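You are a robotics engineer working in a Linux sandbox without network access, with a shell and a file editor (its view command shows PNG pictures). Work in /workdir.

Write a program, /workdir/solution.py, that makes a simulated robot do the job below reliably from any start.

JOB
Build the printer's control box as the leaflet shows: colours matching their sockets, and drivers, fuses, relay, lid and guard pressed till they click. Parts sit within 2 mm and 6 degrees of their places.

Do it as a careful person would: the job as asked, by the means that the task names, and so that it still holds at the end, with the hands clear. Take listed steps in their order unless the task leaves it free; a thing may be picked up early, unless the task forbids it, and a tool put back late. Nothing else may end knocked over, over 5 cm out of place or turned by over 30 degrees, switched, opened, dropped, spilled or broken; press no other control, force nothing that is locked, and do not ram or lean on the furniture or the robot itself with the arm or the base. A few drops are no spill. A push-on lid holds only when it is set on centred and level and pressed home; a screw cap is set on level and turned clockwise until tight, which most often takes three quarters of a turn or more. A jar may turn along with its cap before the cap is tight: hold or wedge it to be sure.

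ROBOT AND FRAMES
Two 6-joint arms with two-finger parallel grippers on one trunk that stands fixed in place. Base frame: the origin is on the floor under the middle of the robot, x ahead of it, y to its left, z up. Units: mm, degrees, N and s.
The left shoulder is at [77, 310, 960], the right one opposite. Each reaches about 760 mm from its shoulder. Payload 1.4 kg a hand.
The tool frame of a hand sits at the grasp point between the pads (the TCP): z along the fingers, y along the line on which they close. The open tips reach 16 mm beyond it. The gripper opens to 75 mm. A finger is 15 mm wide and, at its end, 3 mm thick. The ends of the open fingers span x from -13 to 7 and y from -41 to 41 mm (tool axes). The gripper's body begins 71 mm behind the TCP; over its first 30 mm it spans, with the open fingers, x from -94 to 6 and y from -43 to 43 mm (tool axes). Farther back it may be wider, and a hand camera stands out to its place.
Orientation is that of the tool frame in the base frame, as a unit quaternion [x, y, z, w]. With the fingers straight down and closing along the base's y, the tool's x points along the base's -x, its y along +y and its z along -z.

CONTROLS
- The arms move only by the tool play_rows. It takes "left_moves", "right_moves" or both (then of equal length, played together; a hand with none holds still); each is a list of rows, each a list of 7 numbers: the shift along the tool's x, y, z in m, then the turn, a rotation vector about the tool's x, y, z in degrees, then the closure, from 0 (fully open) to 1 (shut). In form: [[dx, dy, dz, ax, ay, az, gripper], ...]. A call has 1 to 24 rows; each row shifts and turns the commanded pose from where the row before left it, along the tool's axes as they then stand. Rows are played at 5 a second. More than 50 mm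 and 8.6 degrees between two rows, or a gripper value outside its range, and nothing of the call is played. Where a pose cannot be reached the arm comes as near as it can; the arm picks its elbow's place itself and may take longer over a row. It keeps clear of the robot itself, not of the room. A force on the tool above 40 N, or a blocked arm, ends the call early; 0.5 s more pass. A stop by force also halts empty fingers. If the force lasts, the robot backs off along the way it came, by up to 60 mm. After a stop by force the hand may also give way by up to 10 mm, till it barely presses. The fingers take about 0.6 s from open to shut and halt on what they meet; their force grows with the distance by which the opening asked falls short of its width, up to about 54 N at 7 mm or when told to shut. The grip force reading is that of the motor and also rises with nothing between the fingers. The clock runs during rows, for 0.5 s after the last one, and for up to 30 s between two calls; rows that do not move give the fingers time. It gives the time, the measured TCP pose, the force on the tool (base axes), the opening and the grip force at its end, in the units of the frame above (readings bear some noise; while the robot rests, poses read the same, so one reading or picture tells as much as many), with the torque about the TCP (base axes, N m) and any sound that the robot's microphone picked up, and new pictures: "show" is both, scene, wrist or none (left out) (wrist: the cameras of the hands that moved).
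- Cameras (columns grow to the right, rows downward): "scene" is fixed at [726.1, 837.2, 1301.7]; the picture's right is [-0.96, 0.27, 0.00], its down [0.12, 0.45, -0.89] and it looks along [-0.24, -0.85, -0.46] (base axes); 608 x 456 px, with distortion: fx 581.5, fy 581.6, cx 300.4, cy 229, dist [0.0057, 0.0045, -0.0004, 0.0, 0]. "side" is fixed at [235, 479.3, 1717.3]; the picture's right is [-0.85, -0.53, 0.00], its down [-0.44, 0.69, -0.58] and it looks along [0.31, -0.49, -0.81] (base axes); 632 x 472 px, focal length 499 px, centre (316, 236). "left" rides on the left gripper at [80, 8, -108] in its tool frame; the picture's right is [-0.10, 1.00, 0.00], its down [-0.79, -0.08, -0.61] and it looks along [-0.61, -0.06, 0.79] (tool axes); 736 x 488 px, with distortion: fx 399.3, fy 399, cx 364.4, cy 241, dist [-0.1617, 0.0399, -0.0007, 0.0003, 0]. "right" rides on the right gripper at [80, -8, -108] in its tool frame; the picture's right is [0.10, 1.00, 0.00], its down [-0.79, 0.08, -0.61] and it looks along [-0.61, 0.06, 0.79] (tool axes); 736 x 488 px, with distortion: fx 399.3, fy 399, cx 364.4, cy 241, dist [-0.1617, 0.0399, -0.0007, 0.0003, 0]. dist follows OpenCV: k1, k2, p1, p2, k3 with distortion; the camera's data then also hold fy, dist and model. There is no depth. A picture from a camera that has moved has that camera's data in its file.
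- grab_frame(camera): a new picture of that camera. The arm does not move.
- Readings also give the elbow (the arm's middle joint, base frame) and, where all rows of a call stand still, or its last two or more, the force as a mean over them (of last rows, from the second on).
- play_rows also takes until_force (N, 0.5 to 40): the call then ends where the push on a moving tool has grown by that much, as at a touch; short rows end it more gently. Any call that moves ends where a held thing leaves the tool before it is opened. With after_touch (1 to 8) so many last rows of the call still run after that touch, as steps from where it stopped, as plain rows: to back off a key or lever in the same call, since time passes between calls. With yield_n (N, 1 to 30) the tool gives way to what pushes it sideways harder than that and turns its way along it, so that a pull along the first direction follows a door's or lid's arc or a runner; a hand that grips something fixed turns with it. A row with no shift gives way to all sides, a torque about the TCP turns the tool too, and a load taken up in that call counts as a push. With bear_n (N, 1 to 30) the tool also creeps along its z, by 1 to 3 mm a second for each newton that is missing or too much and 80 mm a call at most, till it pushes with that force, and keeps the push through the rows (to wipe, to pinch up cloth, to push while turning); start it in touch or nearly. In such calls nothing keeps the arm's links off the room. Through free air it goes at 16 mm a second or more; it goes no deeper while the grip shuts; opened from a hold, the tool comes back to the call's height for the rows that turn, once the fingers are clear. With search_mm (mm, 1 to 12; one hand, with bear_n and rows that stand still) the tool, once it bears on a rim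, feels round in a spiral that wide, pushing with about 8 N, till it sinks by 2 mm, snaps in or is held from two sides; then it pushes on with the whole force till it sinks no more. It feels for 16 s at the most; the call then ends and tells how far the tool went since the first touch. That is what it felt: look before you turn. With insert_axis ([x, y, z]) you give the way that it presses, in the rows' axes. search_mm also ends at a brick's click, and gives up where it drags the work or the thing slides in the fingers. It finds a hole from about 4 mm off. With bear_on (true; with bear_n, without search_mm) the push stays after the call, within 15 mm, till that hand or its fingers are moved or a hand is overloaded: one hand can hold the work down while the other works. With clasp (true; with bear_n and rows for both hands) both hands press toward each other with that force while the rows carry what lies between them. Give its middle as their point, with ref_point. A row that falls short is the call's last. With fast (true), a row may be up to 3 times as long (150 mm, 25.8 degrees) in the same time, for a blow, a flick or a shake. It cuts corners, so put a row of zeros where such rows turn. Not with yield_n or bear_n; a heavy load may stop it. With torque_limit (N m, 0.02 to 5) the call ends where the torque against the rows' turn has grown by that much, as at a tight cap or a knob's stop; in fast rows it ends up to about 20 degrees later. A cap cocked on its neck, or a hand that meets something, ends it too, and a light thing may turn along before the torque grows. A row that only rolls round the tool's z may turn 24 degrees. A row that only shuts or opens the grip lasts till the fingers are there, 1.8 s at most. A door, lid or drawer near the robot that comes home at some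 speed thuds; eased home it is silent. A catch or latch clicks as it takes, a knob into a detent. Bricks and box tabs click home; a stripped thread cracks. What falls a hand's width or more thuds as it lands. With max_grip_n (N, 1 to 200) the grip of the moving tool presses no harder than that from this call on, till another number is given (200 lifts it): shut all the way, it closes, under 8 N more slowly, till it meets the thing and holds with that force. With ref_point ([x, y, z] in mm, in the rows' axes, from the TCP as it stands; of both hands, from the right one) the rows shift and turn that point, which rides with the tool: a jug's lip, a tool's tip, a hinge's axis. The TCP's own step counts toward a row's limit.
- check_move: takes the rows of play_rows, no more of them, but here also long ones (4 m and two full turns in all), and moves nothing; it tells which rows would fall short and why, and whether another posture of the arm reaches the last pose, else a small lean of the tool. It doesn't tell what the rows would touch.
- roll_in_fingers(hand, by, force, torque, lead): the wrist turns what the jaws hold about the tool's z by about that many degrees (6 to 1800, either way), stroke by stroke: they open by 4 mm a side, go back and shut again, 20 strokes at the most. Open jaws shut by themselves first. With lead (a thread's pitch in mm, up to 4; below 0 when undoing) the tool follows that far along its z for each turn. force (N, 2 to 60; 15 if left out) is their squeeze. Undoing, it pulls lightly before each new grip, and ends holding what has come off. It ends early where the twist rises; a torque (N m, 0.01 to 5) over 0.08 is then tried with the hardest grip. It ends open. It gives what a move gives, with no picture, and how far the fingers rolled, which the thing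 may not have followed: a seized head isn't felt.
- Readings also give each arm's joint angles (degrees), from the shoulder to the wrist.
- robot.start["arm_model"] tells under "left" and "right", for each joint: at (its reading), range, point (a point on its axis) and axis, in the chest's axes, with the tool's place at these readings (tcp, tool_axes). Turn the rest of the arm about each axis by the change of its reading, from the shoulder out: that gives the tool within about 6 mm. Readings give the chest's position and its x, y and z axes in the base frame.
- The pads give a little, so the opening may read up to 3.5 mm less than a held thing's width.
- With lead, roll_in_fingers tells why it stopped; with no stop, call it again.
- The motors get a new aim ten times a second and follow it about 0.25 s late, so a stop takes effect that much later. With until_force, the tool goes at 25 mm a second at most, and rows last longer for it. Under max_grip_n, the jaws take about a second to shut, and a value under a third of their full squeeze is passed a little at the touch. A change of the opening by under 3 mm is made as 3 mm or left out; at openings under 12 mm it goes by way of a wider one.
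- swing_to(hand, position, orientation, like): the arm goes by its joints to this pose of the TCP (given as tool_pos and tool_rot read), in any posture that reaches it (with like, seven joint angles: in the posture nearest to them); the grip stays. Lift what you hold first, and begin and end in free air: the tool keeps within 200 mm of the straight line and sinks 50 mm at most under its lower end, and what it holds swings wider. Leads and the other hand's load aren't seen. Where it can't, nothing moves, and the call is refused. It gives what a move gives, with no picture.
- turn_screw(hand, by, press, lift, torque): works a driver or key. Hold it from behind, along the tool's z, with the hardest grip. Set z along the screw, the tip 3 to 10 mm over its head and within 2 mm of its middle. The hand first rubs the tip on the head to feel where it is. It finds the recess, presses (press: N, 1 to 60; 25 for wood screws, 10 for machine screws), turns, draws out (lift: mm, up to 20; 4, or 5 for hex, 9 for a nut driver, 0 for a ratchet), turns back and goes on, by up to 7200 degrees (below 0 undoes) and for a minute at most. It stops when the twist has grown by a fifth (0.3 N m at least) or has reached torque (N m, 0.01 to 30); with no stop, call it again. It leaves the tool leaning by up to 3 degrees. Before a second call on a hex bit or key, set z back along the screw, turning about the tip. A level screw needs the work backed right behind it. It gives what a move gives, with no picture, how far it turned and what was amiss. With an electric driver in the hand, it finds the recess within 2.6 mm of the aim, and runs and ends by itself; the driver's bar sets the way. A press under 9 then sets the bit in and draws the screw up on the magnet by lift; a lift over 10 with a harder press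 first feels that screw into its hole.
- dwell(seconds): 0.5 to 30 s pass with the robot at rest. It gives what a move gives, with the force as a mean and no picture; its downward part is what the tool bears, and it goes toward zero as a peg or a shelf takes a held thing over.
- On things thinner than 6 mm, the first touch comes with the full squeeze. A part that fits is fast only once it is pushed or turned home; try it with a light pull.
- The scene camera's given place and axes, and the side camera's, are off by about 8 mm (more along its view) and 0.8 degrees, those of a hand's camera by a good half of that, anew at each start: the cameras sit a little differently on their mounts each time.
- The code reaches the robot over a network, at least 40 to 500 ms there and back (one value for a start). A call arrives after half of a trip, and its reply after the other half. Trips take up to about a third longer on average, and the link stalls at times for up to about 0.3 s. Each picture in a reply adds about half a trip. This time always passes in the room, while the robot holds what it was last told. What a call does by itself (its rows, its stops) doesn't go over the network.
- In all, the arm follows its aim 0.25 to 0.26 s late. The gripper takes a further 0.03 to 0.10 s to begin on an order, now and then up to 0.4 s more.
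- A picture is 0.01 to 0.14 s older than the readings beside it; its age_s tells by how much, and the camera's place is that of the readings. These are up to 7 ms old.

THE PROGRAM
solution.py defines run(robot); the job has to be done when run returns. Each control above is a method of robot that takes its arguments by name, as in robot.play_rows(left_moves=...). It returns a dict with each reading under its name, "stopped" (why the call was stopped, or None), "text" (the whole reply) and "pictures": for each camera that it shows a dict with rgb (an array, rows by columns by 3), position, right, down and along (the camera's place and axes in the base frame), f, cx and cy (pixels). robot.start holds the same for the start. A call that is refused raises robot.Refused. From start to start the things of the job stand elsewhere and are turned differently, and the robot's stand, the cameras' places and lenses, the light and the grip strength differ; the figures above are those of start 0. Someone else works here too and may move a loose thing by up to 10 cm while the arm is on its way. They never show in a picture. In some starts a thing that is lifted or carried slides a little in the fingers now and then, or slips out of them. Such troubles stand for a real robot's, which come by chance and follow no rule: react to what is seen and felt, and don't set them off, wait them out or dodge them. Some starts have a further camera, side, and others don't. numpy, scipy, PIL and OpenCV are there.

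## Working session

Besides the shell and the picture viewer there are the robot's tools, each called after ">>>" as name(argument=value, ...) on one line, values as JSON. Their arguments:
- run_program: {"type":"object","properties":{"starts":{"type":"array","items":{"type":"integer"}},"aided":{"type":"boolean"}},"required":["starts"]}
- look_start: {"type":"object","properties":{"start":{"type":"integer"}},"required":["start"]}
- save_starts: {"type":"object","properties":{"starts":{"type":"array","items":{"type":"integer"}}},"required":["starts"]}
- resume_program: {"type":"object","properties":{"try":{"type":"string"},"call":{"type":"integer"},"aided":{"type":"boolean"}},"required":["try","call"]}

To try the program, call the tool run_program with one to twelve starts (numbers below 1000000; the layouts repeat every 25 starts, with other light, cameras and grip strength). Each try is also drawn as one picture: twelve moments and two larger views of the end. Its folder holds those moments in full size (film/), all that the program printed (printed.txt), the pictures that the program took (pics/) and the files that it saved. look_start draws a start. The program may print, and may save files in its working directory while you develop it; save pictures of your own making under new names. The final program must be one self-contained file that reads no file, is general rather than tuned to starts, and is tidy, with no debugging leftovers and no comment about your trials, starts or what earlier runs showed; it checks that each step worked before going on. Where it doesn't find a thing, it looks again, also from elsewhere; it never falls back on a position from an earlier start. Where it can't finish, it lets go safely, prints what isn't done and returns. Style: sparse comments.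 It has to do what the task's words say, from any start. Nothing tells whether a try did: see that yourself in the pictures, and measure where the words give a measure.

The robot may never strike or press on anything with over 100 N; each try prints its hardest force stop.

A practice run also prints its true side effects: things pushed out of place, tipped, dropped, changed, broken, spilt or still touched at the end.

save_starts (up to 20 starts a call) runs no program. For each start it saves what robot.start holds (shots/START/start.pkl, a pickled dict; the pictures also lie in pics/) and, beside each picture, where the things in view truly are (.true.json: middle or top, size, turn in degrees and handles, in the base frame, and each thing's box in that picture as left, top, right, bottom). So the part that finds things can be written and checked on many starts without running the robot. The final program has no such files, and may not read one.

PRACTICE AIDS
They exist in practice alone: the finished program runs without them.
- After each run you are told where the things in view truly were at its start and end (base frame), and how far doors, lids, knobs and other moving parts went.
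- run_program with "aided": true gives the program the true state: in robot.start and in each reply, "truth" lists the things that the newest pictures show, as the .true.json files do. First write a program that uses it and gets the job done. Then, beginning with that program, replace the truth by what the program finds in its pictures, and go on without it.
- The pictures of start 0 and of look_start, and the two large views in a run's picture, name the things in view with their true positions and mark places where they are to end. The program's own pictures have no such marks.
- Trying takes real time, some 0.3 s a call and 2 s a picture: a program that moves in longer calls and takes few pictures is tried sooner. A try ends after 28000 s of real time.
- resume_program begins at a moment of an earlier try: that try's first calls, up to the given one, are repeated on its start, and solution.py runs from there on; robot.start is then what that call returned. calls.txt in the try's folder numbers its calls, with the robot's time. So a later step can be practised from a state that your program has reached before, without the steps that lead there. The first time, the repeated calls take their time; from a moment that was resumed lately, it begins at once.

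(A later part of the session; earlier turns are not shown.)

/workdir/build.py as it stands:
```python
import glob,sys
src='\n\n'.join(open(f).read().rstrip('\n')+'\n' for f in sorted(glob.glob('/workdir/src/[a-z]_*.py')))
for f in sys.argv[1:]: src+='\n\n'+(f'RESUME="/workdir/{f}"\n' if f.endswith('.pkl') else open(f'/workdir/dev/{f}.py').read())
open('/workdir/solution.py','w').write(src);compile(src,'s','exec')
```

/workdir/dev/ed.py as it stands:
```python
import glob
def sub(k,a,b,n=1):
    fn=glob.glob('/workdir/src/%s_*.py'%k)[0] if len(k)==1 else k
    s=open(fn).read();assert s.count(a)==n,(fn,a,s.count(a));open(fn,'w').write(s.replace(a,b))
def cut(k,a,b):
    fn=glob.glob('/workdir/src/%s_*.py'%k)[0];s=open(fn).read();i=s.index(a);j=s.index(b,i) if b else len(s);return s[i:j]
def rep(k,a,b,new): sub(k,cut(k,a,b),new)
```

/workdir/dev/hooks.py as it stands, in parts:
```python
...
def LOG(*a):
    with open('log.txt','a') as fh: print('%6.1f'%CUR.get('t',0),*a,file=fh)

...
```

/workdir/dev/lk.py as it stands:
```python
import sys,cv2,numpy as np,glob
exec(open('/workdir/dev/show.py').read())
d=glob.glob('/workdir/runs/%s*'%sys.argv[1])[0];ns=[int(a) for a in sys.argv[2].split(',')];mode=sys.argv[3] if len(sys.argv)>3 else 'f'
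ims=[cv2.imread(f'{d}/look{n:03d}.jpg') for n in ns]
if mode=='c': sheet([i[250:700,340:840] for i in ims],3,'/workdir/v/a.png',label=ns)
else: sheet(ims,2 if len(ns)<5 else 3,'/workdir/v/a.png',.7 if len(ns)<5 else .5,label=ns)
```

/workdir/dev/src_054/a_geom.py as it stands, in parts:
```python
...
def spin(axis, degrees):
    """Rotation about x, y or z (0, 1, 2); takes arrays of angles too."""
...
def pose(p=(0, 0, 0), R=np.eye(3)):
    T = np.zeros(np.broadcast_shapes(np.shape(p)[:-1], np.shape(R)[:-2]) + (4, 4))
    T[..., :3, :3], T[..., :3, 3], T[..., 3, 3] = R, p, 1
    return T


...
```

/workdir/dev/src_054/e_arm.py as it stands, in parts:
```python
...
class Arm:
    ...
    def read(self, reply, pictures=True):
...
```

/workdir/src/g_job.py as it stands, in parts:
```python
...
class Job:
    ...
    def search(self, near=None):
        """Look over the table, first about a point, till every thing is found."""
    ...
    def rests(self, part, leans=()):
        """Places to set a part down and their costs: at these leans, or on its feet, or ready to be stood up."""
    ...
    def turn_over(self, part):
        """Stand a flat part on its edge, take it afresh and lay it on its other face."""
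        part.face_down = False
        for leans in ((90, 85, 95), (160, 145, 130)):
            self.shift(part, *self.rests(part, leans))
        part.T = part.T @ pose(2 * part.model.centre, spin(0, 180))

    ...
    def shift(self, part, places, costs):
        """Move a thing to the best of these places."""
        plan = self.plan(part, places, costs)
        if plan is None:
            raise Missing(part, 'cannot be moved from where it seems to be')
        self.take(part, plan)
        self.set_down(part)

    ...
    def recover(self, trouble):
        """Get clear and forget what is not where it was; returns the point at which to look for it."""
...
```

```bash
cd /workdir && cut -c1-190 runs/057_start57/log.txt | head -130
```

```text
 916.9 PLAN guard right w 40 tilt 48 -37 [ -6.  42. 109. -16. 113.  23.] [ 21.  60.  73.  60. 125. -63.] to [ 479. -294.  774.] yaw 180 up 0.09 cpu 0.1
 923.7   look000 r guard 0.89,s1 n210
 926.9   look001 r guard 0.81,s0 n250
 930.0   look002 r guard 0.68,s1 n156
 935.8   creep True 3
 940.5   look003 r guard 0.62,s1 n145
 940.5  took guard 38.9 [-0.04 -0.56  0.58 -0.69 -0.02 -0.01]
 949.3   look004 r guard 0.79,s0 n145
 952.9   creep True 0
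 954.7   sink  [-1.5  -0.8   2.23]
 960.9   look005 r guard 0.71,s0 n51
 960.9  set guard [ 1.21  0.19 -0.55  5.   -0.1  -0.  ]
 960.9 PLAN guard right w 40 tilt 45 -25 [ -11.   50.   84.   57.   46. -104.] [ 11.  65.  60.  71. 109. -44.] to [ 464. -310.  769.] yaw 150 up -0.94 cpu 0.1
 968.0   look006 r guard 0.80,s2 n68
 971.2   look007 r guard 0.80,s1 n104
 974.5   look008 r guard 0.82,s0 n82
 978.9   creep True 2
 983.7   look009 r guard 0.84,s0 n66
 983.7  took guard 39.6 [-0.02  0.3   0.39  0.5  -0.05  0.18]
 990.3   look010 r guard 0.93,s0 n66
 993.9   creep True 0
 995.7   sink  [-1.93 -0.37  2.7 ]
1001.9   look011 r guard 0.98,s0 n94
1001.9  set guard [ 2.08 -3.32  5.49 20.03 -0.02  0.19]
1001.9 PLAN guard right w 40 tilt 12 12 [ -1.  40.  98.  35.  80. -58.] [35. 57. 53. 61. 98. 44.] to [467. -14. 815.] yaw 82 up 1.00 cpu 0.0
1006.0   look012 r guard 0.94,s2 n321
1009.3   look013 r guard 0.89,s1 n310
1012.5   look014 r guard 0.79,s1 n296
1019.4   creep True 4
1024.1   look015 r guard 0.77,s0 n275
1024.1  took guard 39.2 [-0.04 -0.26 -0.7   0.2   0.02 -0.02]
1029.5   look016 r guard 0.79,s0 n275
1029.5       + lid 0.73,s1 n180
1032.8   look017 r guard 0.80,s0 n275
1032.8       + lid 0.69,s0 n193
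1044.5   creep True 7
1045.4   look018 r guard 0.81,s0 n275
1045.4       + lid 0.71,s1 n179
1045.4  lined guard [0. 0.] [ 1.22 -1.38 12.25 -0.19  0.21  0.14]
1047.4   sink [-0.23  0.46  3.71] [-1.63 -0.85  0.67]
1049.1   press 3 0.60 [-0.52  0.38] [0.09 0.2  3.76]
1050.8   press 7 0.06 [-0.3  0.4] [-0.87 -0.27  9.32]
1052.4   press 11 -0.44 [-0.85  0.66] [-2.01 -1.29 12.74]
1054.1   press 15 -0.95 [-0.99  0.78] [ 1.06  0.09 19.49]
1055.7   press 18 -1.19 [-0.82  1.31] [-0.54 -0.89 21.97]
1057.4   press 21 -2.33 [-1.31  2.44] [-0.97 -1.66 24.38]
1059.0   press 24 -3.06 [-1.73  3.02] [ 1.05  0.18 27.98]
1060.9    >> ['stopped in row 5 (right hand): the arm was blocked; the commanded pose is now the measured one']
1061.8   press 27 3.90 [0.63 0.84] [-1.1  0.3  1.7]
1064.1   look019 r guard 0.81,s0 n276
1064.1       + lid 0.72,s1 n196
1069.2   look020 r lid 0.81,s1 n194; guard 0.91,s0 n315
1069.2 NOT HOME guard [-0.01  0.08  0.84 -0.15  0.05  0.2 ]
1077.8   creep True 3
1079.7   sink [-0.01  0.08  0.84] [-2.1  -1.93  2.41]
1081.4   press 4 1.32 [-0.01  0.08] [2.35 1.5  8.61]
1083.0   press 10 2.04 [-0.01  0.08] [ 0.58 -0.19 12.17]
1084.7   press 16 2.76 [-0.01  0.08] [ 1.14  0.02 19.43]
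1086.3   press 21 3.36 [-0.01  0.08] [-1.93 -1.66 24.  ]
1088.0   press 25 3.84 [-0.01  0.08] [-0.25 -0.45 28.08]
1089.8    >> ['stopped in row 5 (right hand): the arm was blocked (hand on something outside); the commanded pose is now the measured one']
1090.7   press 28 4.20 [-0.01  0.08] [0.6 0.5 4. ]
1096.8   look021 r lid 0.81,s0 n195; guard 0.92,s0 n314
1096.8 NOT HOME guard [ 0.05  0.19  0.84  0.06 -0.06  0.21]
1106.0   creep True 3
1107.8   sink [0.05 0.19 0.84] [-0.47 -0.57  3.09]
1109.5   press 4 1.32 [0.05 0.19] [-0.08 -0.18  5.65]
1111.1   press 10 2.04 [0.05 0.19] [ 2.51  1.27 14.84]
1112.8   press 16 2.76 [0.05 0.19] [ 1.31  0.66 19.47]
1114.4   press 21 3.36 [0.05 0.19] [-0.92 -0.98 23.38]
1116.1   press 25 3.84 [0.05 0.19] [-1.5  -1.51 27.12]
1117.7    >> ['stopped in row 5 (right hand): the arm was blocked (hand on something outside); the commanded pose is now the measured one']
1118.5   press 28 4.20 [0.05 0.19] [ 0.1 -0.6  3.9]
1124.7   look022 r lid 0.80,s0 n194; guard 0.92,s0 n314
1124.7 NOT HOME guard [ 0.03  0.18  0.82 -0.02 -0.04  0.15]
1130.5   creep True 1
1132.4   sink [0.03 0.18 0.82] [-1.18 -1.1   1.69]
1134.0   press 4 1.30 [0.03 0.18] [0.52 0.07 5.81]
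1135.7   press 10 2.02 [0.03 0.18] [ 0.53  0.   14.09]
1137.4   press 16 2.74 [0.03 0.18] [ 1.47  0.67 20.3 ]
1139.0   press 21 3.34 [0.03 0.18] [ 0.76  0.35 24.56]
1140.7   press 25 3.82 [0.03 0.18] [ 0.64 -0.25 27.81]
1142.1    >> ['stopped in row 4 (right hand): the arm was blocked (hand on something outside); the commanded pose is now the measured one']
1143.0   press 28 4.18 [0.03 0.18] [-0.7  0.6  3.1]
1149.1   look023 r lid 0.73,s1 n195; guard 0.90,s0 n312
1149.1 NOT HOME guard [0.12 0.27 0.92 0.49 0.01 0.15]
1149.1 TROUBLE the guard does not go home
1151.7 PLAN guard left w 40 tilt 53 -36 [ 44.  35. 109. -11. 117.  23.] [-7. 50. 94. 39. 51. 82.] to [467. 193. 774.] yaw 180 up 0.00 cpu 0.1
1166.6   look024 l guard 0.81,s2 n255
1169.9   look025 l guard 0.67,s0 n214
1173.0   look026 l guard 0.65,s1 n52
1180.5   creep True 4
1185.2   look027 l guard 0.71,s1 n47
1185.2  took guard 39.4 [ 0.09  0.61  0.07  0.26  0.06 -0.14]
1193.5   look028 l guard 0.64,s0 n54
1197.2   creep True 0
1199.1   sink [203.54  29.96 -42.48] [-1.38 -0.36  0.98]
1205.3   look029 l guard 0.86,s7 n51
1205.3  set guard [ 1.86 -0.21 -7.4  -0.02  0.28  0.01]
1205.3 PLAN guard left w 40 tilt -12 43 [ 24.  52.  78.  55.  98. -66.] [  1.  44.  97.  38.  44. -90.] to [467. 195. 773.] yaw 180 up -0.82 cpu 0.1
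1215.0   look030 l guard 0.37,s22/0.52,s12/0.50,s7 n167
1219.1   look031 l guard 0.64,s0 n226
1222.3   look032 l guard 0.69,s1 n251
1229.2   creep True 4
1233.9   look033 l guard 0.79,s1 n228
1233.9  took guard 39.6 [-0.03  0.43 -0.51 -0.15  0.11  0.12]
1239.2   look034 l guard 0.68,s0 n228
1246.2   creep True 2
1248.1   sink [206.66  32.93 -43.98] [-1.1  -0.26  2.52]
1254.2   look035 l guard 0.61,s49/0.61,s48/0.68,s9 n90
1254.2  set guard [ 4.95 -4.76 -0.36 35.87 -0.16  2.41]
1254.2 PLAN guard left w 40 tilt 17 18 [ 16.  45.  88.  52. 104. 104.] [37. 54. 59. 51. 96. 28.] to [467. -13. 815.] yaw 82 up 1.00 cpu 0.0
1264.9   look036 l guard NO 0.38,s7/0.39,s7/0.40,s1 n317
1264.9 TROUBLE the guard is not where it was
1274.7   look037 l 
1278.5   look038 l 
1282.1   look039 l 
1286.4   look040 l 
1291.3   look041 l 
1295.2   look042 l 
1308.2   look043 r 
1318.6   look044 l 
1327.6   look045 r 
1331.5   look046 r 
1336.2   look047 r 
1340.4   look048 r 
1344.4   look049 r 
1348.5   look050 r 
1358.7   look051 l 
1362.4   look052 l 
```

```bash
cd /workdir && rm -f v/a.png; python dev/lk.py 057 25,26,27,28,29,31,33,35,36 c
```

```text
(no output)
```

View /workdir/v/a.png

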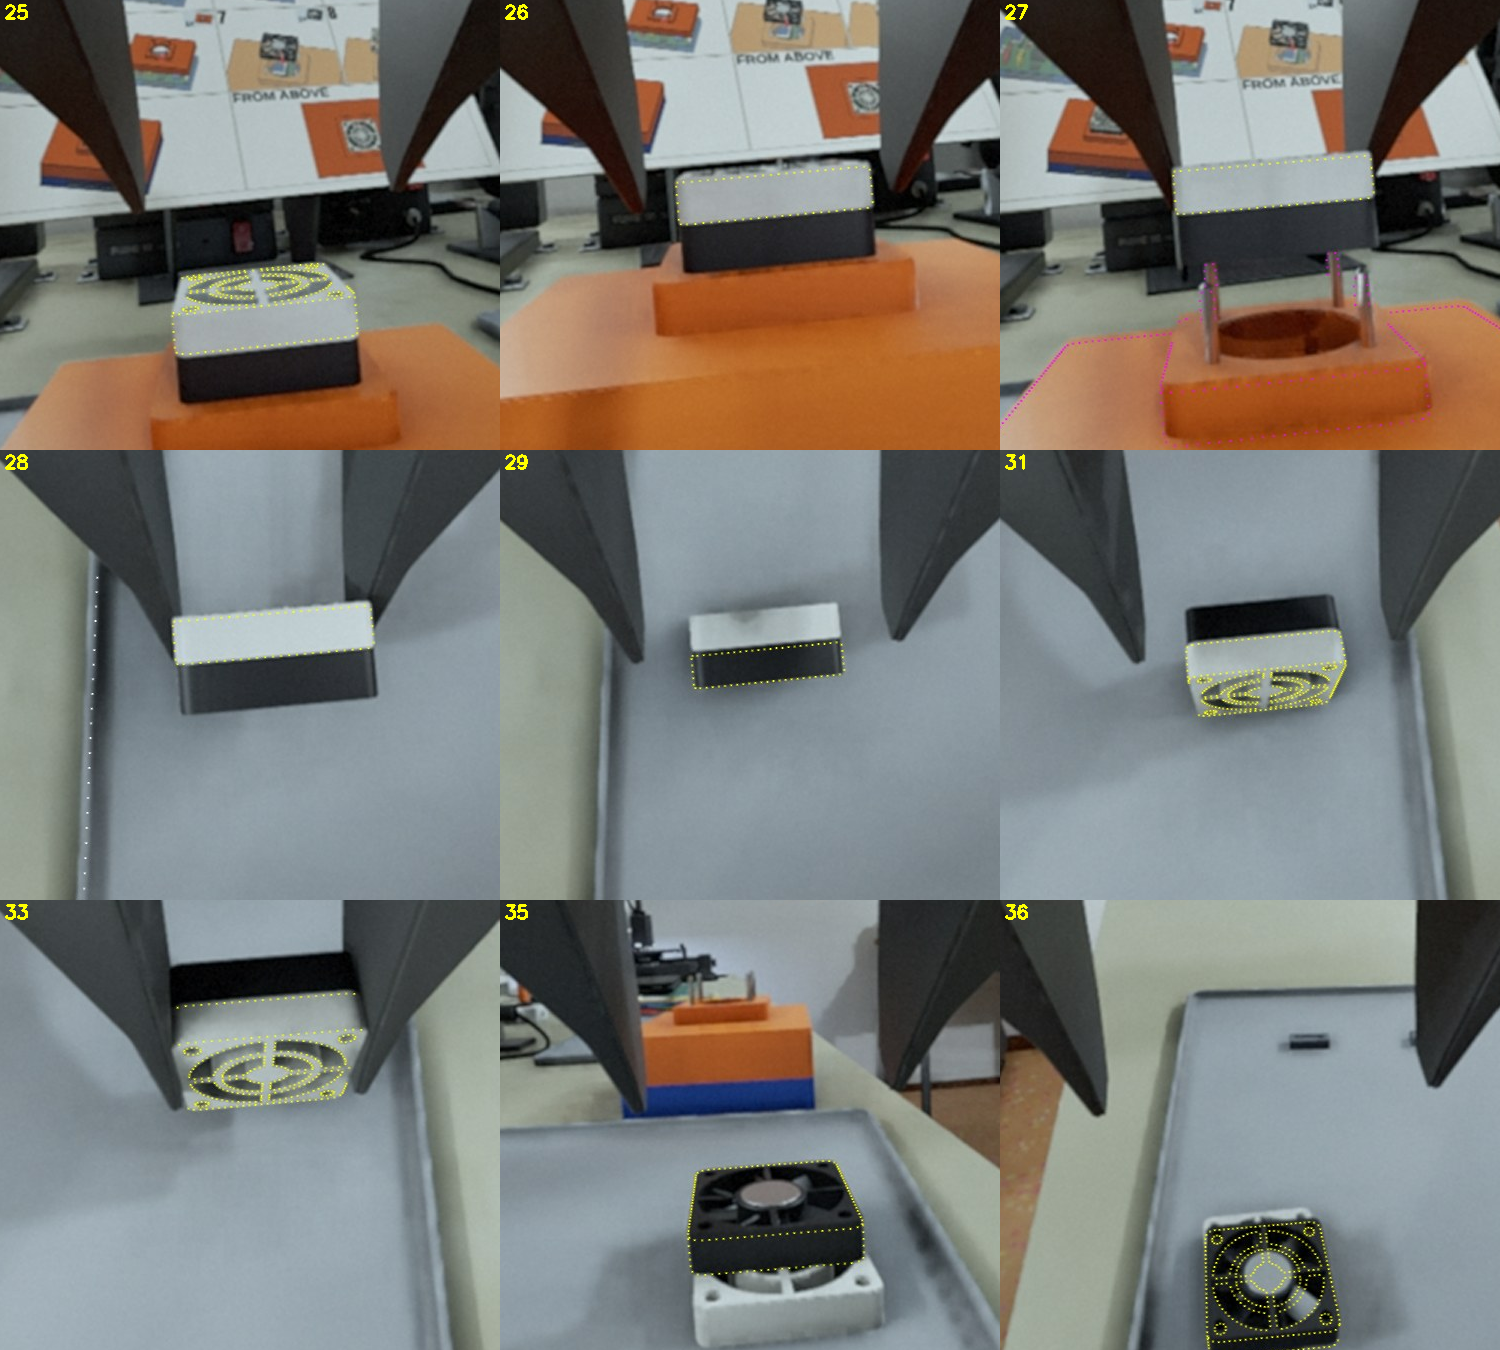

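```bash
cd /workdir && cat > /tmp/e3.py <<'EOF'
exec(open('/workdir/dev/ed.py').read())
sub('g', '''        """Stand a flat part on its edge, take it afresh and lay it on its other face."""
        part.face_down = False
        for leans in ((90, 85, 95), (160, 145, 130)):
''', '''        """Bring a flat part to a tray, stand it on its edge there, then lay it on its other face."""
        self.shift(part, *self.rests(part))
        part.face_down = False
        for leans in ((90, 85, 95), (160, 145, 130)):
''')
EOF
python /tmp/e3.py; cat > dev/flip2.py <<'EOF'
_inst3=Job.install
def install(s,part):
    if part in s.drivers or part in s.fuses or part is s.relay: return
    if part is s.guard:
        for _ in range(3):
            try:
                s.search(None)
                for leans in ((90, 85, 95), (160, 145, 130)): s.shift(part, *s.rests(part, leans))
                part.T = part.T @ pose(2 * part.model.centre, spin(0, 180));break
            except Trouble as t: print('set-up:',t);s.recover(t)
        LOG('FLIPPED');print('flipped')
    _inst3(s,part)
Job.install=install
EOF
python build.py show hooks flip2
```

```text
(no output)
```

>>> run_program(starts=[61,62,63,64,65,66])

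```text
start 61: the program ran to its end; ended at 886 s after 276 calls; force stops 0; side effects: none; picture: runs/058_start61/film.png
truly, at the start (base frame, mm): controller case middle [456.0, 36.0, 761.0], turned -151.0 degrees; main board middle [466.0, 247.0, 765.0], turned -94.0 degrees; case fan middle [451.0, -318.0, 759.0], turned -32.0 degrees; stepper driver middle [442.0, 390.0, 765.0], turned -94.0 degrees; stepper driver middle [438.0, 348.0, 765.0], turned -94.0 degrees; stepper driver middle [506.0, 385.0, 765.0], turned -94.0 degrees; stepper driver middle [503.0, 343.0, 765.0], turned -94.0 degrees; blade fuse middle [445.0, 437.0, 764.0], turned -94.0 degrees; blade fuse middle [510.0, 432.0, 764.0], turned -94.0 degrees; relay middle [546.0, -375.0, 762.0], turned 132.0 degrees; case lid middle [433.0, -141.0, 781.0], turned -41.0 degrees; fan guard middle [512.0, -272.0, 758.0], turned -87.0 degrees; board tray middle [467.0, 325.0, 755.0], turned -94.0 degrees; red lead middle [483.0, -470.0, 752.0]; green lead middle [483.0, -538.0, 752.0]; lid tray middle [470.0, -236.0, 754.0], turned -87.0 degrees
truly, at the end (base frame, mm): controller case middle [409.0, 37.0, 761.0], turned -89.0 degrees; main board middle [408.0, 37.0, 772.0], turned -89.0 degrees; case fan middle [408.0, 36.0, 811.0], turned 1.0 degrees; stepper driver middle [442.0, 390.0, 765.0], turned -94.0 degrees; stepper driver middle [438.0, 348.0, 765.0], turned -94.0 degrees; stepper driver middle [506.0, 385.0, 765.0], turned -94.0 degrees; stepper driver middle [503.0, 343.0, 765.0], turned -94.0 degrees; blade fuse middle [445.0, 437.0, 764.0], turned -94.0 degrees; blade fuse middle [510.0, 432.0, 764.0], turned -94.0 degrees; relay middle [546.0,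 -375.0, 762.0], turned 135.0 degrees; case lid middle [409.0, 37.0, 795.0], turned -89.0 degrees; fan guard middle [479.0, -208.0, 774.0], turned 166.0 degrees; red lead middle [483.0, -470.0, 752.0]; board tray middle [467.0, 325.0, 755.0], turned -94.0 degrees; green lead middle [483.0, -538.0, 752.0]; lid tray middle [470.0, -236.0, 754.0], turned -87.0 degrees
truly, parts that move: brass insert slides from 0 (shut) to 3 (open) mm: 0 at the start, 0 to 0 on the way, 0 at the end
Again with the board: the case is not where it was.
set-up: the guard is not where it was
Stopped: not found: guard.
Not done: guard
t 886.3

start 62: the program ran to its end; ended at 850 s after 260 calls; force stops 0; side effects: none; picture: runs/058_start62/film.png
truly, at the start (base frame, mm): controller case middle [526.0, -32.0, 761.0], turned 159.0 degrees; main board middle [412.0, 206.0, 765.0], turned -96.0 degrees; case fan middle [435.0, -322.0, 759.0], turned -110.0 degrees; stepper driver middle [390.0, 348.0, 765.0], turned -96.0 degrees; stepper driver middle [386.0, 307.0, 765.0], turned -96.0 degrees; stepper driver middle [455.0, 342.0, 765.0], turned -96.0 degrees; stepper driver middle [451.0, 300.0, 765.0], turned -96.0 degrees; blade fuse middle [395.0, 396.0, 764.0], turned -96.0 degrees; blade fuse middle [460.0, 390.0, 764.0], turned -96.0 degrees; relay middle [472.0, -422.0, 762.0], turned -6.0 degrees; case lid middle [417.0, -209.0, 781.0], turned -88.0 degrees; fan guard middle [396.0, -421.0, 758.0], turned -169.0 degrees; board tray middle [414.0, 284.0, 755.0], turned -96.0 degrees; lid tray middle [416.0, -287.0, 754.0], turned -88.0 degrees; soldering iron middle [675.0, -240.0, 789.0], turned -90.0 degrees; brass insert middle [580.0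, 340.0, 772.0], slid to 0.0 (shut 0.0, open 3.0)
truly, at the end (base frame, mm): controller case middle [365.0, 34.0, 761.0], turned -97.0 degrees; main board middle [365.0, 34.0, 772.0], turned -97.0 degrees; case fan middle [385.0, -8.0, 807.0], turned -178.0 degrees; stepper driver middle [390.0, 348.0, 765.0], turned -96.0 degrees; stepper driver middle [386.0, 307.0, 765.0], turned -96.0 degrees; stepper driver middle [455.0, 342.0, 765.0], turned -96.0 degrees; stepper driver middle [451.0, 300.0, 765.0], turned -96.0 degrees; blade fuse middle [395.0, 396.0, 764.0], turned -96.0 degrees; blade fuse middle [460.0, 390.0, 764.0], turned -96.0 degrees; relay middle [472.0, -422.0, 762.0], turned -15.0 degrees; case lid middle [365.0, 34.0, 795.0], turned -97.0 degrees; fan guard middle [396.0, -421.0, 758.0], turned -169.0 degrees; lid tray middle [416.0, -287.0, 754.0], turned -88.0 degrees; board tray middle [414.0, 284.0, 755.0], turned -96.0 degrees; red lead middle [433.0, -520.0, 752.0]; green lead middle [433.0, -588.0, 752.0]
truly, parts that move: brass insert slides from 0 (shut) to 3 (open) mm: 0 at the start, 0 to 0 on the way, 0 at the end; cell charger test button slides from 0 (shut) to 3 (open) mm: -0 at the start, -0 to -0 on the way, -0 at the end; test fan turns from 0 (shut) to 360 (open) degrees: 0 at the start, 0 to 0 on the way, 0 at the end; insert press knob slides from 0 (shut) to 75 (open) mm: -0 at the start, -0 to -0 on the way, -0 at the end
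Again with the board: the left arm was stopped: stopped in row 8 (left hand): the held thing left the tool; the commanded pose is now the measured one.
Again with the fan: the right arm was stopped: stopped in row 16 (right hand): the held thing left the tool; the commanded pose is now the measured one.
Stopped: not found: fan.
Not done: fan, guard
t 850.1

start 63: the program ran to its end; ended at 915 s after 348 calls; force stops 0; side effects: none; picture: runs/058_start63/film.png
truly, at the start (base frame, mm): controller case middle [519.0, -11.0, 761.0], turned -16.0 degrees; main board middle [466.0, 160.0, 765.0], turned -89.0 degrees; case fan middle [468.0, -369.0, 759.0], turned -43.0 degrees; stepper driver middle [429.0, 299.0, 765.0], turned -89.0 degrees; stepper driver middle [430.0, 257.0, 765.0], turned -89.0 degrees; stepper driver middle [494.0, 300.0, 765.0], turned -89.0 degrees; stepper driver middle [495.0, 258.0, 765.0], turned -89.0 degrees; blade fuse middle [429.0, 347.0, 764.0], turned -89.0 degrees; blade fuse middle [494.0, 348.0, 764.0], turned -89.0 degrees; relay middle [429.0, -422.0, 762.0], turned 131.0 degrees; case lid middle [483.0, -171.0, 781.0], turned -176.0 degrees; fan guard middle [505.0, -308.0, 758.0], turned -91.0 degrees; red lead middle [483.0, -520.0, 752.0]; green lead middle [483.0, -588.0, 752.0]; lid tray middle [465.0, -270.0, 754.0], turned -91.0 degrees; board tray middle [460.0, 238.0, 755.0], turned -89.0 degrees
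truly, at the end (base frame, mm): controller case middle [403.0, -5.0, 761.0], turned -90.0 degrees; main board middle [403.0, -5.0, 772.0], turned -90.0 degrees; case fan middle [403.0, -5.0, 811.0], turned -1.0 degrees; stepper driver middle [429.0, 299.0, 765.0], turned -89.0 degrees; stepper driver middle [430.0, 257.0, 765.0], turned -89.0 degrees; stepper driver middle [494.0, 300.0, 765.0], turned -89.0 degrees; stepper driver middle [495.0, 258.0, 765.0], turned -89.0 degrees; blade fuse middle [429.0, 347.0, 764.0], turned -89.0 degrees; blade fuse middle [494.0, 348.0, 764.0], turned -89.0 degrees; relay middle [429.0, -422.0, 762.0], turned 160.0 degrees; case lid middle [403.0, -5.0, 795.0], turned -90.0 degrees; fan guard middle [403.0, -5.0, 821.0], turned -90.0 degrees; lid tray middle [466.0, -270.0, 754.0], turned -91.0 degrees; board tray middle [460.0, 238.0, 755.0], turned -89.0 degrees; red lead middle [483.0, -520.0, 752.0]; green lead middle [483.0, -588.0, 752.0]
truly, parts that move: brass insert slides from 0 (shut) to 3 (open) mm: 0 at the start, 0 to 0 on the way, 0 at the end; test fan turns from 0 (shut) to 360 (open) degrees: 0 at the start, 0 to 0 on the way, 0 at the end
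flipped
Again with the guard: the guard does not go home.
The control box is built.
t 915.2

start 64: the program ran to its end; ended at 1313 s after 554 calls; force stops 0; side effects: none; picture: runs/058_start64/film.png
truly, at the start (base frame, mm): controller case middle [418.0, -34.0, 761.0], turned 155.0 degrees; main board middle [425.0, 158.0, 765.0], turned -83.0 degrees; case fan middle [388.0, -439.0, 759.0], turned -101.0 degrees; stepper driver middle [374.0, 293.0, 765.0], turned -83.0 degrees; stepper driver middle [379.0, 251.0, 765.0], turned -83.0 degrees; stepper driver middle [438.0, 300.0, 765.0], turned -83.0 degrees; stepper driver middle [443.0, 259.0, 765.0], turned -83.0 degrees; blade fuse middle [368.0, 340.0, 764.0], turned -83.0 degrees; blade fuse middle [433.0, 348.0, 764.0], turned -83.0 degrees; relay middle [550.0, -520.0, 761.0], turned -97.0 degrees; case lid middle [435.0, -232.0, 781.0], turned -159.0 degrees; fan guard middle [396.0, -348.0, 758.0], turned 124.0 degrees; board tray middle [411.0, 235.0, 755.0], turned -83.0 degrees; lid tray middle [415.0, -327.0, 754.0], turned -88.0 degrees; brass insert middle [580.0, 290.0, 772.0], slid to 0.0 (shut 0.0, open 3.0); sensor block middle [580.0, 290.0, 761.0], turned -82.0 degrees
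truly, at the end (base frame, mm): controller case middle [355.0, -17.0, 761.0], turned -89.0 degrees; main board middle [355.0, -17.0, 772.0], turned -89.0 degrees; case fan middle [355.0, -18.0, 811.0], turned 90.0 degrees; stepper driver middle [374.0, 293.0, 765.0], turned -83.0 degrees; stepper driver middle [379.0, 251.0, 765.0], turned -83.0 degrees; stepper driver middle [438.0, 300.0, 765.0], turned -83.0 degrees; stepper driver middle [443.0, 259.0, 765.0], turned -83.0 degrees; blade fuse middle [368.0, 340.0, 764.0], turned -83.0 degrees; blade fuse middle [433.0, 348.0, 764.0], turned -83.0 degrees; relay middle [550.0, -520.0, 761.0], turned -97.0 degrees; case lid middle [355.0, -17.0, 795.0], turned -89.0 degrees; fan guard middle [355.0, -17.0, 821.0], turned -179.0 degrees; lid tray middle [415.0, -327.0, 754.0], turned -88.0 degrees; board tray middle [411.0, 235.0, 755.0], turned -83.0 degrees; red lead middle [433.0, -570.0, 752.0]; green lead middle [433.0, -638.0, 752.0]
truly, parts that move: brass insert slides from 0 (shut) to 3 (open) mm: 0 at the start, 0 to 0 on the way, 0 at the end; cell charger test button slides from 0 (shut) to 3 (open) mm: -0 at the start, -0 to -0 on the way, -0 at the end
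set-up: the guard is not where it was
flipped
Again with the guard: the guard does not go home.
Again with the guard: the guard is not where it was.
Again with the guard: the guard does not go home.
Again with the guard: the guard is not where it was.
Again with the guard: the guard does not go home.
The control box is built.
t 1312.7

start 65: the program ran to its end; ended at 783 s after 236 calls; force stops 0; side effects: none; picture: runs/058_start65/film.png
truly, at the start (base frame, mm): controller case middle [545.0, 95.0, 761.0], turned -173.0 degrees; main board middle [453.0, 290.0, 765.0], turned -92.0 degrees; case fan middle [423.0, -363.0, 755.0], turned 30.0 degrees; stepper driver middle [422.0, 431.0, 765.0], turned -92.0 degrees; stepper driver middle [421.0, 389.0, 765.0], turned -92.0 degrees; stepper driver middle [487.0, 429.0, 765.0], turned -92.0 degrees; stepper driver middle [486.0, 387.0, 765.0], turned -92.0 degrees; blade fuse middle [423.0, 479.0, 764.0], turned -92.0 degrees; blade fuse middle [488.0, 477.0, 764.0], turned -92.0 degrees; relay middle [421.0, -319.0, 758.0], turned 78.0 degrees; case lid middle [470.0, -65.0, 781.0], turned -90.0 degrees; fan guard middle [496.0, -211.0, 758.0], turned 135.0 degrees; lid tray middle [465.0, -143.0, 754.0], turned -90.0 degrees; board tray middle [450.0, 368.0, 755.0], turned -92.0 degrees; brass insert middle [630.0, 440.0, 772.0], slid to 0.0 (shut 0.0, open 3.0)
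truly, at the end (base frame, mm): controller case middle [397.0, 100.0, 761.0], turned -89.0 degrees; main board middle [397.0, 100.0, 772.0], turned -89.0 degrees; case fan middle [397.0, 100.0, 811.0], turned -179.0 degrees; stepper driver middle [422.0, 431.0, 765.0], turned -92.0 degrees; stepper driver middle [421.0, 389.0, 765.0], turned -92.0 degrees; stepper driver middle [487.0, 429.0, 765.0], turned -92.0 degrees; stepper driver middle [486.0, 387.0, 765.0], turned -92.0 degrees; blade fuse middle [423.0, 479.0, 764.0], turned -92.0 degrees; blade fuse middle [488.0, 477.0, 764.0], turned -92.0 degrees; relay middle [421.0, -319.0, 758.0], turned 70.0 degrees; case lid middle [397.0, 100.0, 795.0], turned -89.0 degrees; fan guard middle [448.0, -114.0, 774.0], turned -88.0 degrees; board tray middle [450.0, 368.0, 755.0], turned -92.0 degrees; red lead middle [483.0, -420.0, 752.0]; green lead middle [483.0, -488.0, 752.0]; blue lead middle [483.0, -556.0, 752.0]
truly, parts that move: brass insert slides from 0 (shut) to 3 (open) mm: 0 at the start, 0 to 0 on the way, 0 at the end
set-up: the guard is not where it was
Stopped: not found: guard.
Not done: guard
t 783.1

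start 66: the program ran to its end; ended at 1041 s after 419 calls; force stops 0; side effects: none; picture: runs/058_start66/film.png
truly, at the start (base frame, mm): controller case middle [531.0, -108.0, 761.0], turned 86.0 degrees; main board middle [509.0, 107.0, 765.0], turned -89.0 degrees; case fan middle [474.0, -432.0, 759.0], turned -90.0 degrees; stepper driver middle [471.0, 246.0, 765.0], turned -89.0 degrees; stepper driver middle [472.0, 204.0, 765.0], turned -89.0 degrees; stepper driver middle [536.0, 247.0, 765.0], turned -89.0 degrees; stepper driver middle [537.0, 205.0, 765.0], turned -89.0 degrees; blade fuse middle [470.0, 294.0, 764.0], turned -89.0 degrees; blade fuse middle [535.0, 295.0, 764.0], turned -89.0 degrees; relay middle [520.0, -408.0, 762.0], turned 55.0 degrees; case lid middle [519.0, -316.0, 781.0], turned -90.0 degrees; fan guard middle [459.0, -501.0, 758.0], turned -148.0 degrees; lid tray middle [514.0, -394.0, 754.0], turned -90.0 degrees; red lead middle [533.0, -620.0, 752.0]; board tray middle [502.0, 185.0, 755.0], turned -89.0 degrees; green lead middle [533.0, -688.0, 752.0]
truly, at the end (base frame, mm): controller case middle [450.0, -54.0, 761.0], turned -91.0 degrees; main board middle [450.0, -54.0, 772.0], turned -91.0 degrees; case fan middle [450.0, -54.0, 811.0], turned 88.0 degrees; stepper driver middle [471.0, 246.0, 765.0], turned -89.0 degrees; stepper driver middle [472.0, 204.0, 765.0], turned -89.0 degrees; stepper driver middle [536.0, 247.0, 765.0], turned -89.0 degrees; stepper driver middle [537.0, 205.0, 765.0], turned -89.0 degrees; blade fuse middle [470.0, 294.0, 764.0], turned -89.0 degrees; blade fuse middle [535.0, 295.0, 764.0], turned -89.0 degrees; relay middle [520.0, -408.0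, 762.0], turned 110.0 degrees; case lid middle [450.0, -54.0, 795.0], turned -91.0 degrees; fan guard middle [450.0, -54.0, 821.0], turned -91.0 degrees; lid tray middle [514.0, -394.0, 754.0], turned -90.0 degrees; board tray middle [502.0, 185.0, 755.0], turned -89.0 degrees; red lead middle [533.0, -620.0, 752.0]; battery cell middle [660.0, 390.0, 759.0], turned 0.0 degrees
truly, parts that move: brass insert slides from 0 (shut) to 3 (open) mm: 0 at the start, 0 to 0 on the way, 0 at the end
flipped
Again with the guard: the guard does not go home.
The control box is built.
t 1041.4
```

```bash
cd /workdir && cp dev/final_b.py solution.py; for s in 61 65 64; do echo == $s; awk '/PLAN guard/{f=1} f' runs/058_start$s/log.txt | grep -v "creep\|sink\|press\|look[0-9]* [lr] $\|+ lid" | cut -c1-170 | head -$([ $s = 64 ] && echo 110 || echo 16); done
```

```text
== 61
 544.0 PLAN guard right w 40 tilt 48 -37 [  4.  30. 135. -38.  92.   2.] [ -7.  42. 110.  18.  54. 100.] to [ 466. -210.  774.] yaw -105 up 0.09 cpu 0.1
 551.0   look072 r guard 0.88,s2 n272
 554.2   look073 r relay NO 0.42,s2 n97; guard 0.80,s3 n240
 557.2   look074 r relay NO 0.40,s1 n78; guard 0.55,s1/0.55,s1 n146
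 566.4   look075 r guard 0.59,s1 n146
 566.4  took guard 39.0 [-0.   -0.03 -0.29 -0.12 -0.96 -0.04]
 574.8   look076 r guard 0.62,s0 n146
 586.2   look077 r guard 0.69,s0 n52
 586.2  set guard [ 0.05 -2.92  1.41  0.21  5.   -0.01]
 586.2 PLAN guard right w 40 tilt -15 40 [ 23.  55.  72.  57. 103. -50.] [ 27.  20. 141. -19. 116.  35.] to [ 402. -198.  773.] yaw 165 up -0.82 cpu 0.1
 595.9   look078 r guard NO 0.47,s1/0.47,s1/0.48,s1 n201
 595.9 TROUBLE the guard is not where it was
== 65
 406.7 PLAN guard right w 40 tilt 48 -37 [ 25.  38. 112.   5. 135.  63.] [  6.  44. 107.  22.  53.  98.] to [ 444. -114.  774.] yaw 0 up 0.09 cpu 0.1
 415.7   look050 r relay NO 0.37,s1 n136; guard 0.89,s2 n249
 419.3   look051 r relay NO 0.37,s1 n107; guard 0.82,s1 n249
 422.7   look052 r relay NO 0.33,s1 n94; guard 0.70,s1 n183
 432.8   look053 r guard 0.59,s1 n145
 432.8  took guard 39.0 [-0.   -0.44  0.23  0.42  0.19  0.08]
 440.6   look054 r guard 0.76,s0 n145
 453.5   look055 r guard 0.70,s1 n51
 453.5  set guard [-4.35 -0.01  0.68  5.    0.88  0.04]
 453.5 PLAN guard left w 40 tilt 39 -31 [ 40.  58.  68.  25.  62. -36.] [ 13.  48.  98.  42. 119. -70.] to [437. 335. 769.] yaw 0 up -0.94 cpu 0.1
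 468.7   look056 l guard 0.63,s1 n102
 472.2   look057 l guard NO 0.41,s0/0.41,s0/0.41,s0 n101
 472.2 TROUBLE the guard is not where it was
== 64
 439.5 PLAN guard right w 40 tilt 48 -37 [  7.  22. 143. -13. 130.  55.] [-16.  44. 107.  28.  51.  89.] to [ 458. -257.  774.] yaw -15 up 0.09 cpu 0.1
 448.2   look056 r guard 0.90,s0 n250
 451.4   look057 r guard 0.79,s1 n248
 454.4   look058 r guard 0.58,s1 n163
 464.8   look059 r guard NO 0.46,s1/0.45,s4/0.50,s3 n144
 464.8 TROUBLE the guard is not where it was
 469.6   look060 r guard 0.50,s1/0.50,s0/0.39,s0 n144
 469.6 PLAN guard right w 40 tilt 48 -38 [  7.   7. 140.   5. 130.  54.] [ 13.  43. 109.  24. 126. -92.] to [ 460. -366.  774.] yaw -165 up 0.09 cpu 0.0
 469.6  took guard 39.0 [-0. -0.  0.  0.  0.  0.]
 479.2   look061 r guard 0.64,s1 n143
 491.2   look062 r guard 0.68,s0 n50
 491.2  set guard [ 3.7   0.08 -0.11  5.   -0.71 -0.04]
 491.2 PLAN guard right w 40 tilt -24 46 [-22.  58.  70.  64.  69.  52.] [  3.  30. 124.  27. 134.  96.] to [ 368. -385.  769.] yaw 180 up -0.94 cpu 0.1
 501.0   look063 r guard 0.69,s3 n50
 504.2   look064 r guard 0.53,s6/0.53,s6 n143
 507.5   look065 r guard 0.51,s1/0.51,s1 n145
 522.1   look066 r guard 0.59,s1 n135
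 522.1  took guard 39.3 [-0.02  0.46 -0.59 -0.34  0.08  0.09]
 528.6   look067 r guard 0.48,s0/0.48,s1/0.52,s2 n136
 542.6   look068 r guard 0.73,s1 n89
 542.6  set guard [ 3.63 -1.85  5.9  20.05  0.03  0.1 ]
 542.6 FLIPPED
 542.6 PLAN guard right w 40 tilt 6 6 [ -11.   26.  123.   30.   82. -100.] [ 46.  37.  88.  49.  84. -43.] to [352. -21. 815.] yaw 180 up 1.00 cpu 0.0
 552.5   look069 r guard 0.85,s3 n327
 555.7   look070 r guard 0.87,s1 n316
 558.7   look071 r guard 0.85,s0 n307
 569.1   look072 r guard 0.77,s0 n283
 569.1  took guard 39.1 [ 0.03  0.35  0.08  0.15 -0.09 -0.01]
 575.6   look073 r guard 0.75,s0 n283
 578.5   look074 r guard 0.76,s0 n283
 581.6  lined guard [0. 0.] [ 0.8  -0.27  7.12  0.72 -0.3   0.16]
 599.0   look075 r guard 0.82,s0 n284
 604.4   look076 r lid 0.83,s3 n185; guard 0.81,s2 n319
 604.4 NOT HOME guard [ 0.12  0.57  1.2   0.28  0.09 -0.04]
 630.6   look077 r lid 0.83,s1 n203; guard 0.82,s2 n318
 630.6 NOT HOME guard [ 0.19  0.56  1.06  0.06 -0.   -0.03]
 660.3   look078 r lid 0.83,s1 n202; guard 0.81,s2 n320
 660.3 NOT HOME guard [ 0.18  0.59  1.11  0.16 -0.04  0.06]
 683.6   look079 r lid 0.83,s1 n197; guard 0.82,s1 n319
 683.6 NOT HOME guard [ 0.18  0.52  0.96  0.17 -0.11  0.05]
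 683.6 TROUBLE the guard does not go home
 686.1 PLAN guard right w 40 tilt 6 6 [ 46.  37.  87.  49.  84. -43.] [  4.  27. 121.  29.  82. -85.] to [ 380. -303.  754.] yaw 180 up 1.00 cpu 0.1
 689.2   look080 r guard 0.77,s1 n326
 692.5   look081 r guard 0.79,s2 n318
 695.8   look082 r guard 0.84,s0 n308
 703.2   look083 r guard 0.76,s0 n284
 703.2  took guard 39.3 [-0.02  0.22  0.49 -0.1   0.13 -0.1 ]
 708.7   look084 r guard 0.77,s0 n284
 720.4   look085 r guard 0.88,s0 n318
 720.4  set guard [ 4.61  1.84 -0.01  0.08 -0.04 -0.47]
 720.4 PLAN guard right w 40 tilt -30 55 [-23.  41. 113.  37.  60.  65.] [ 38.  52.  89.  -5.  47. -35.] to [435. 127. 774.] yaw 0 up 0.09 cpu 0.1
 730.0   look086 r guard 0.82,s2 n328
 733.2   look087 r guard 0.82,s1 n327
 736.2   look088 r guard 0.82,s0 n327
 746.7   look089 r guard 0.77,s0 n294
 746.7  took guard 39.3 [ 0.03 -0.17 -0.39 -0.48 -0.18  0.07]
 756.9   look090 r guard NO 0.21,s2/0.24,s5/0.25,s2 n293
 756.9 TROUBLE the guard is not where it was
 761.8   look091 r guard NO 0.20,s1/0.24,s15/0.24,s9 n294
 763.4   look092 r guard NO 0.23,s2/0.23,s2/0.23,s1 n283
 763.4 PLAN guard right w 40 tilt 54 -30 [ 38.  45.  88.   5.  48. -35.] [ 21.  41. 112.  37. 116. -66.] to [ 380. -303.  754.] yaw 0 up 1.00 cpu 0.0
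 774.5    >> ["stopped in row 10 (right hand): the force on the tool changed by as much as was asked; the commanded pose now lies on the row's line, as far along as the t
 790.7   ident guard [ 382. -301.  757.] lead 132  yaw 0 up [-0. -0.  1.] cpu 0.6
 790.7 SEARCHED 10s cpu 1
 790.7 PLAN guard right w 40 tilt 6 6 [ -0.  30. 116.  26.  88.   0.] [ 46.  37.  88.  49.  84. -43.] to [352. -21. 815.] yaw 89 up 1.00 cpu 0.0
 794.5   look095 r guard 0.90,s0 n326
 797.7   look096 r guard 0.89,s0 n317
 800.7   look097 r guard 0.88,s0 n307
 809.5   look098 r guard 0.82,s0 n284
 809.5  took guard 39.3 [-0.12 -0.01 -0.1  -0.02  0.09  0.07]
 816.0   look099 r guard 0.75,s0 n284
 818.7   look100 r guard 0.74,s0 n284
 835.4   look101 r guard 0.77,s0 n284
 835.4  lined guard [0. 0.] [ 1.24 -0.77 11.08  0.27  0.04  0.23]
 852.9   look102 r guard 0.81,s0 n284
 858.3   look103 r lid 0.83,s1 n186; guard 0.80,s1 n318
 858.3 NOT HOME guard [-0.4   0.11  1.35 -0.1   0.18  0.11]
 884.8   look104 r lid 0.82,s2 n198; guard 0.80,s1 n318
 884.8 NOT HOME guard [-0.31  0.15  1.18 -0.02  0.28  0.17]
 909.9   look105 r lid 0.85,s1 n198; guard 0.82,s1 n320
 909.9 NOT HOME guard [-0.38  0.16  1.14  0.03  0.27  0.16]
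 933.4   look106 r lid 0.81,s0 n198; guard 0.83,s1 n318
 933.4 NOT HOME guard [-0.45  0.21  1.22  0.04  0.17  0.18]
 933.4 TROUBLE the guard does not go home
 935.8 PLAN guard right w 40 tilt 6 6 [ 46.  37.  88.  49.  84. -43.] [ 11.  43.  94.  37.  83. -48.] to [ 457. -241.  754.] yaw 60 up 1.00 cpu 0.1
 938.9   look107 r guard 0.76,s0 n326
 942.2   look108 r guard 0.81,s0 n317
 945.3   look109 r guard 0.85,s0 n307
 952.5   look110 r guard 0.77,s0 n281
 952.5  took guard 39.1 [ 0.46 -0.05 -0.1  -0.08  0.07  0.09]
 957.8   look111 r guard 0.83,s0 n282
 969.7   look112 r guard 0.88,s1 n318
 969.7  set guard [-1.48  2.1   0.    0.04  0.09  0.07]
 969.7 PLAN guard right w 40 tilt 51 -39 [ -7.  33. 126.  -6.  42. -55.] [ 30.  53.  90.  47. 126. -71.] to [ 458. -246.  774.] yaw 105 up 0.00 cpu 0.1
 974.3   look113 r guard 0.89,s1 n240
 977.5   look114 r guard 0.76,s1 n231
 980.6   look115 r guard NO 0.44,s1/0.45,s1/0.45,s0 n146
 980.6 TROUBLE the guard is not where it was
 994.0   ident guard [ 454. -242.  757.] lead 137  yaw 60 up [-0.  0.  1.] cpu 0.6
 994.0 SEARCHED 9s cpu 1
 994.0 PLAN guard right w 40 tilt 6 6 [ 11.  42.  95.  37.  83. -48.] [ 46.  37.  88.  49.  84. -43.] to [352. -22. 815.] yaw 89 up 1.00 cpu 0.0
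 999.5   look118 r guard 0.85,s1 n327
1002.7   look119 r guard 0.88,s1 n317
1006.2   look120 r guard 0.86,s1 n307
1014.7   look121 r guard 0.82,s0 n281
1014.7  took guard 39.1 [ 0.73 -0.02 -0.14  0.07  0.22 -0.22]
1019.8   look122 r guard 0.74,s0 n281
1022.7   look123 r guard 0.76,s0 n281
1027.9   look124 r guard 0.75,s0 n281
1027.9  lined guard [-0.  0.] [ 1.8  -2.11 12.29 -0.03 -0.36  0.17]
```

```bash
cd /workdir && awk '/PLAN fan/{f=1} f' runs/058_start62/log.txt | grep -v "creep\|sink\|press\|+ lid" | cut -c1-170 | head -40
```

```text
 410.9 PLAN fan right w 40 tilt 6 6 [  0.  34. 108.  32.  84. -68.] [47. 46. 73. 53. 95. 54.] to [356.  31. 805.] yaw -8 up 1.00 cpu 0.0
 416.8   look055 r fan 0.71,s2 n189
 420.1   look056 r fan 0.78,s2 n184
 423.3   look057 r fan 0.78,s2 n179
 434.2   look058 r fan 0.74,s1 n150
 434.2  took fan 39.6 [ 0.43 -0.05  0.36  0.15  0.48 -0.08]
 438.7    >> ['stopped in row 16 (right hand): the held thing left the tool; the commanded pose is now the measured one']
 439.7 TROUBLE the right arm was stopped: stopped in row 16 (right hand): the held thing left the tool; the commanded pose is now the measured one
 454.8   look059 l 
 457.9   look060 l 
 461.5   look061 l 
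 465.4   look062 l 
 470.6   look063 l 
 475.9   look064 l 
 487.5   look065 r 
 492.2   look066 r 
 502.8   look067 l 
 507.3   look068 l 
 517.3   look069 r 
 521.7   look070 r 
 531.0   look071 l 
 540.1   look072 r 
 548.5   look073 l 
 557.6   look074 r 
 561.6   look075 r 
 573.4   look076 l 
 580.1   look077 l 
 585.8   look078 l 
 585.8   ident fan [352.  35. 808.] None   cpu 0.7
 589.9   look079 l 
 589.9   ident fan [352.  35. 808.] None   cpu 0.4
 594.3   look080 l 
 598.0   look081 l 
 601.9   look082 l 
 607.3   look083 l 
 617.2   look084 r 
 627.3   look085 l 
 637.5   look086 r 
 642.1   look087 r 
 652.4   look088 l 
```

```bash
cd /workdir; md5sum solution.py dev/final_b.py; wc -l solution.py; ls src dev | head -80; ls runs | tail -20
```

```text
691bcb7a7b55f6759fc7727899dd9aa5  solution.py
691bcb7a7b55f6759fc7727899dd9aa5  dev/final_b.py
1961 solution.py
dev:
__pycache__
_look.py
aid.py
arm.py
ba.py
core.py
drop.py
ed.py
exp1.py
final_a.py
final_b.py
fl.sh
flip.py
flip2.py
fromlook.py
hold.py
hooks.py
jba.py
kin.py
lib.py
lk.py
mk.py
parts.py
pp.py
pr.py
r116.py
raw.py
sheet.py
show.py
sm.py
src_046
src_051
src_054
t1.py
t10.py
t11.py
t12.py
t13.py
t14.py
t15.py
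t16.py
t17.py
t18.py
t19.py
t2.py
t20.py
t21.py
t22.py
t23.py
t24.py
t25.py
t26.py
t27.py
t28.py
t29.py
t3.py
t30.py
t31.py
t32.py
t33.py
t34.py
t35.py
t35_0.pkl
t35_1.pkl
t36.py
t37.py
t38.py
t39.py
t4.py
t40.py
t41.py
t42.py
t43.py
t44.py
t45.py
t46.py
t47.py
t48.py
t49.py
054_start212
054_start213
054_start214
054_start215
054_start216
054_start217
054_start218
054_start219
054_start220
054_start221
054_start222
055_start220
056_start57
057_start57
058_start61
058_start62
058_start63
058_start64
058_start65
058_start66
```

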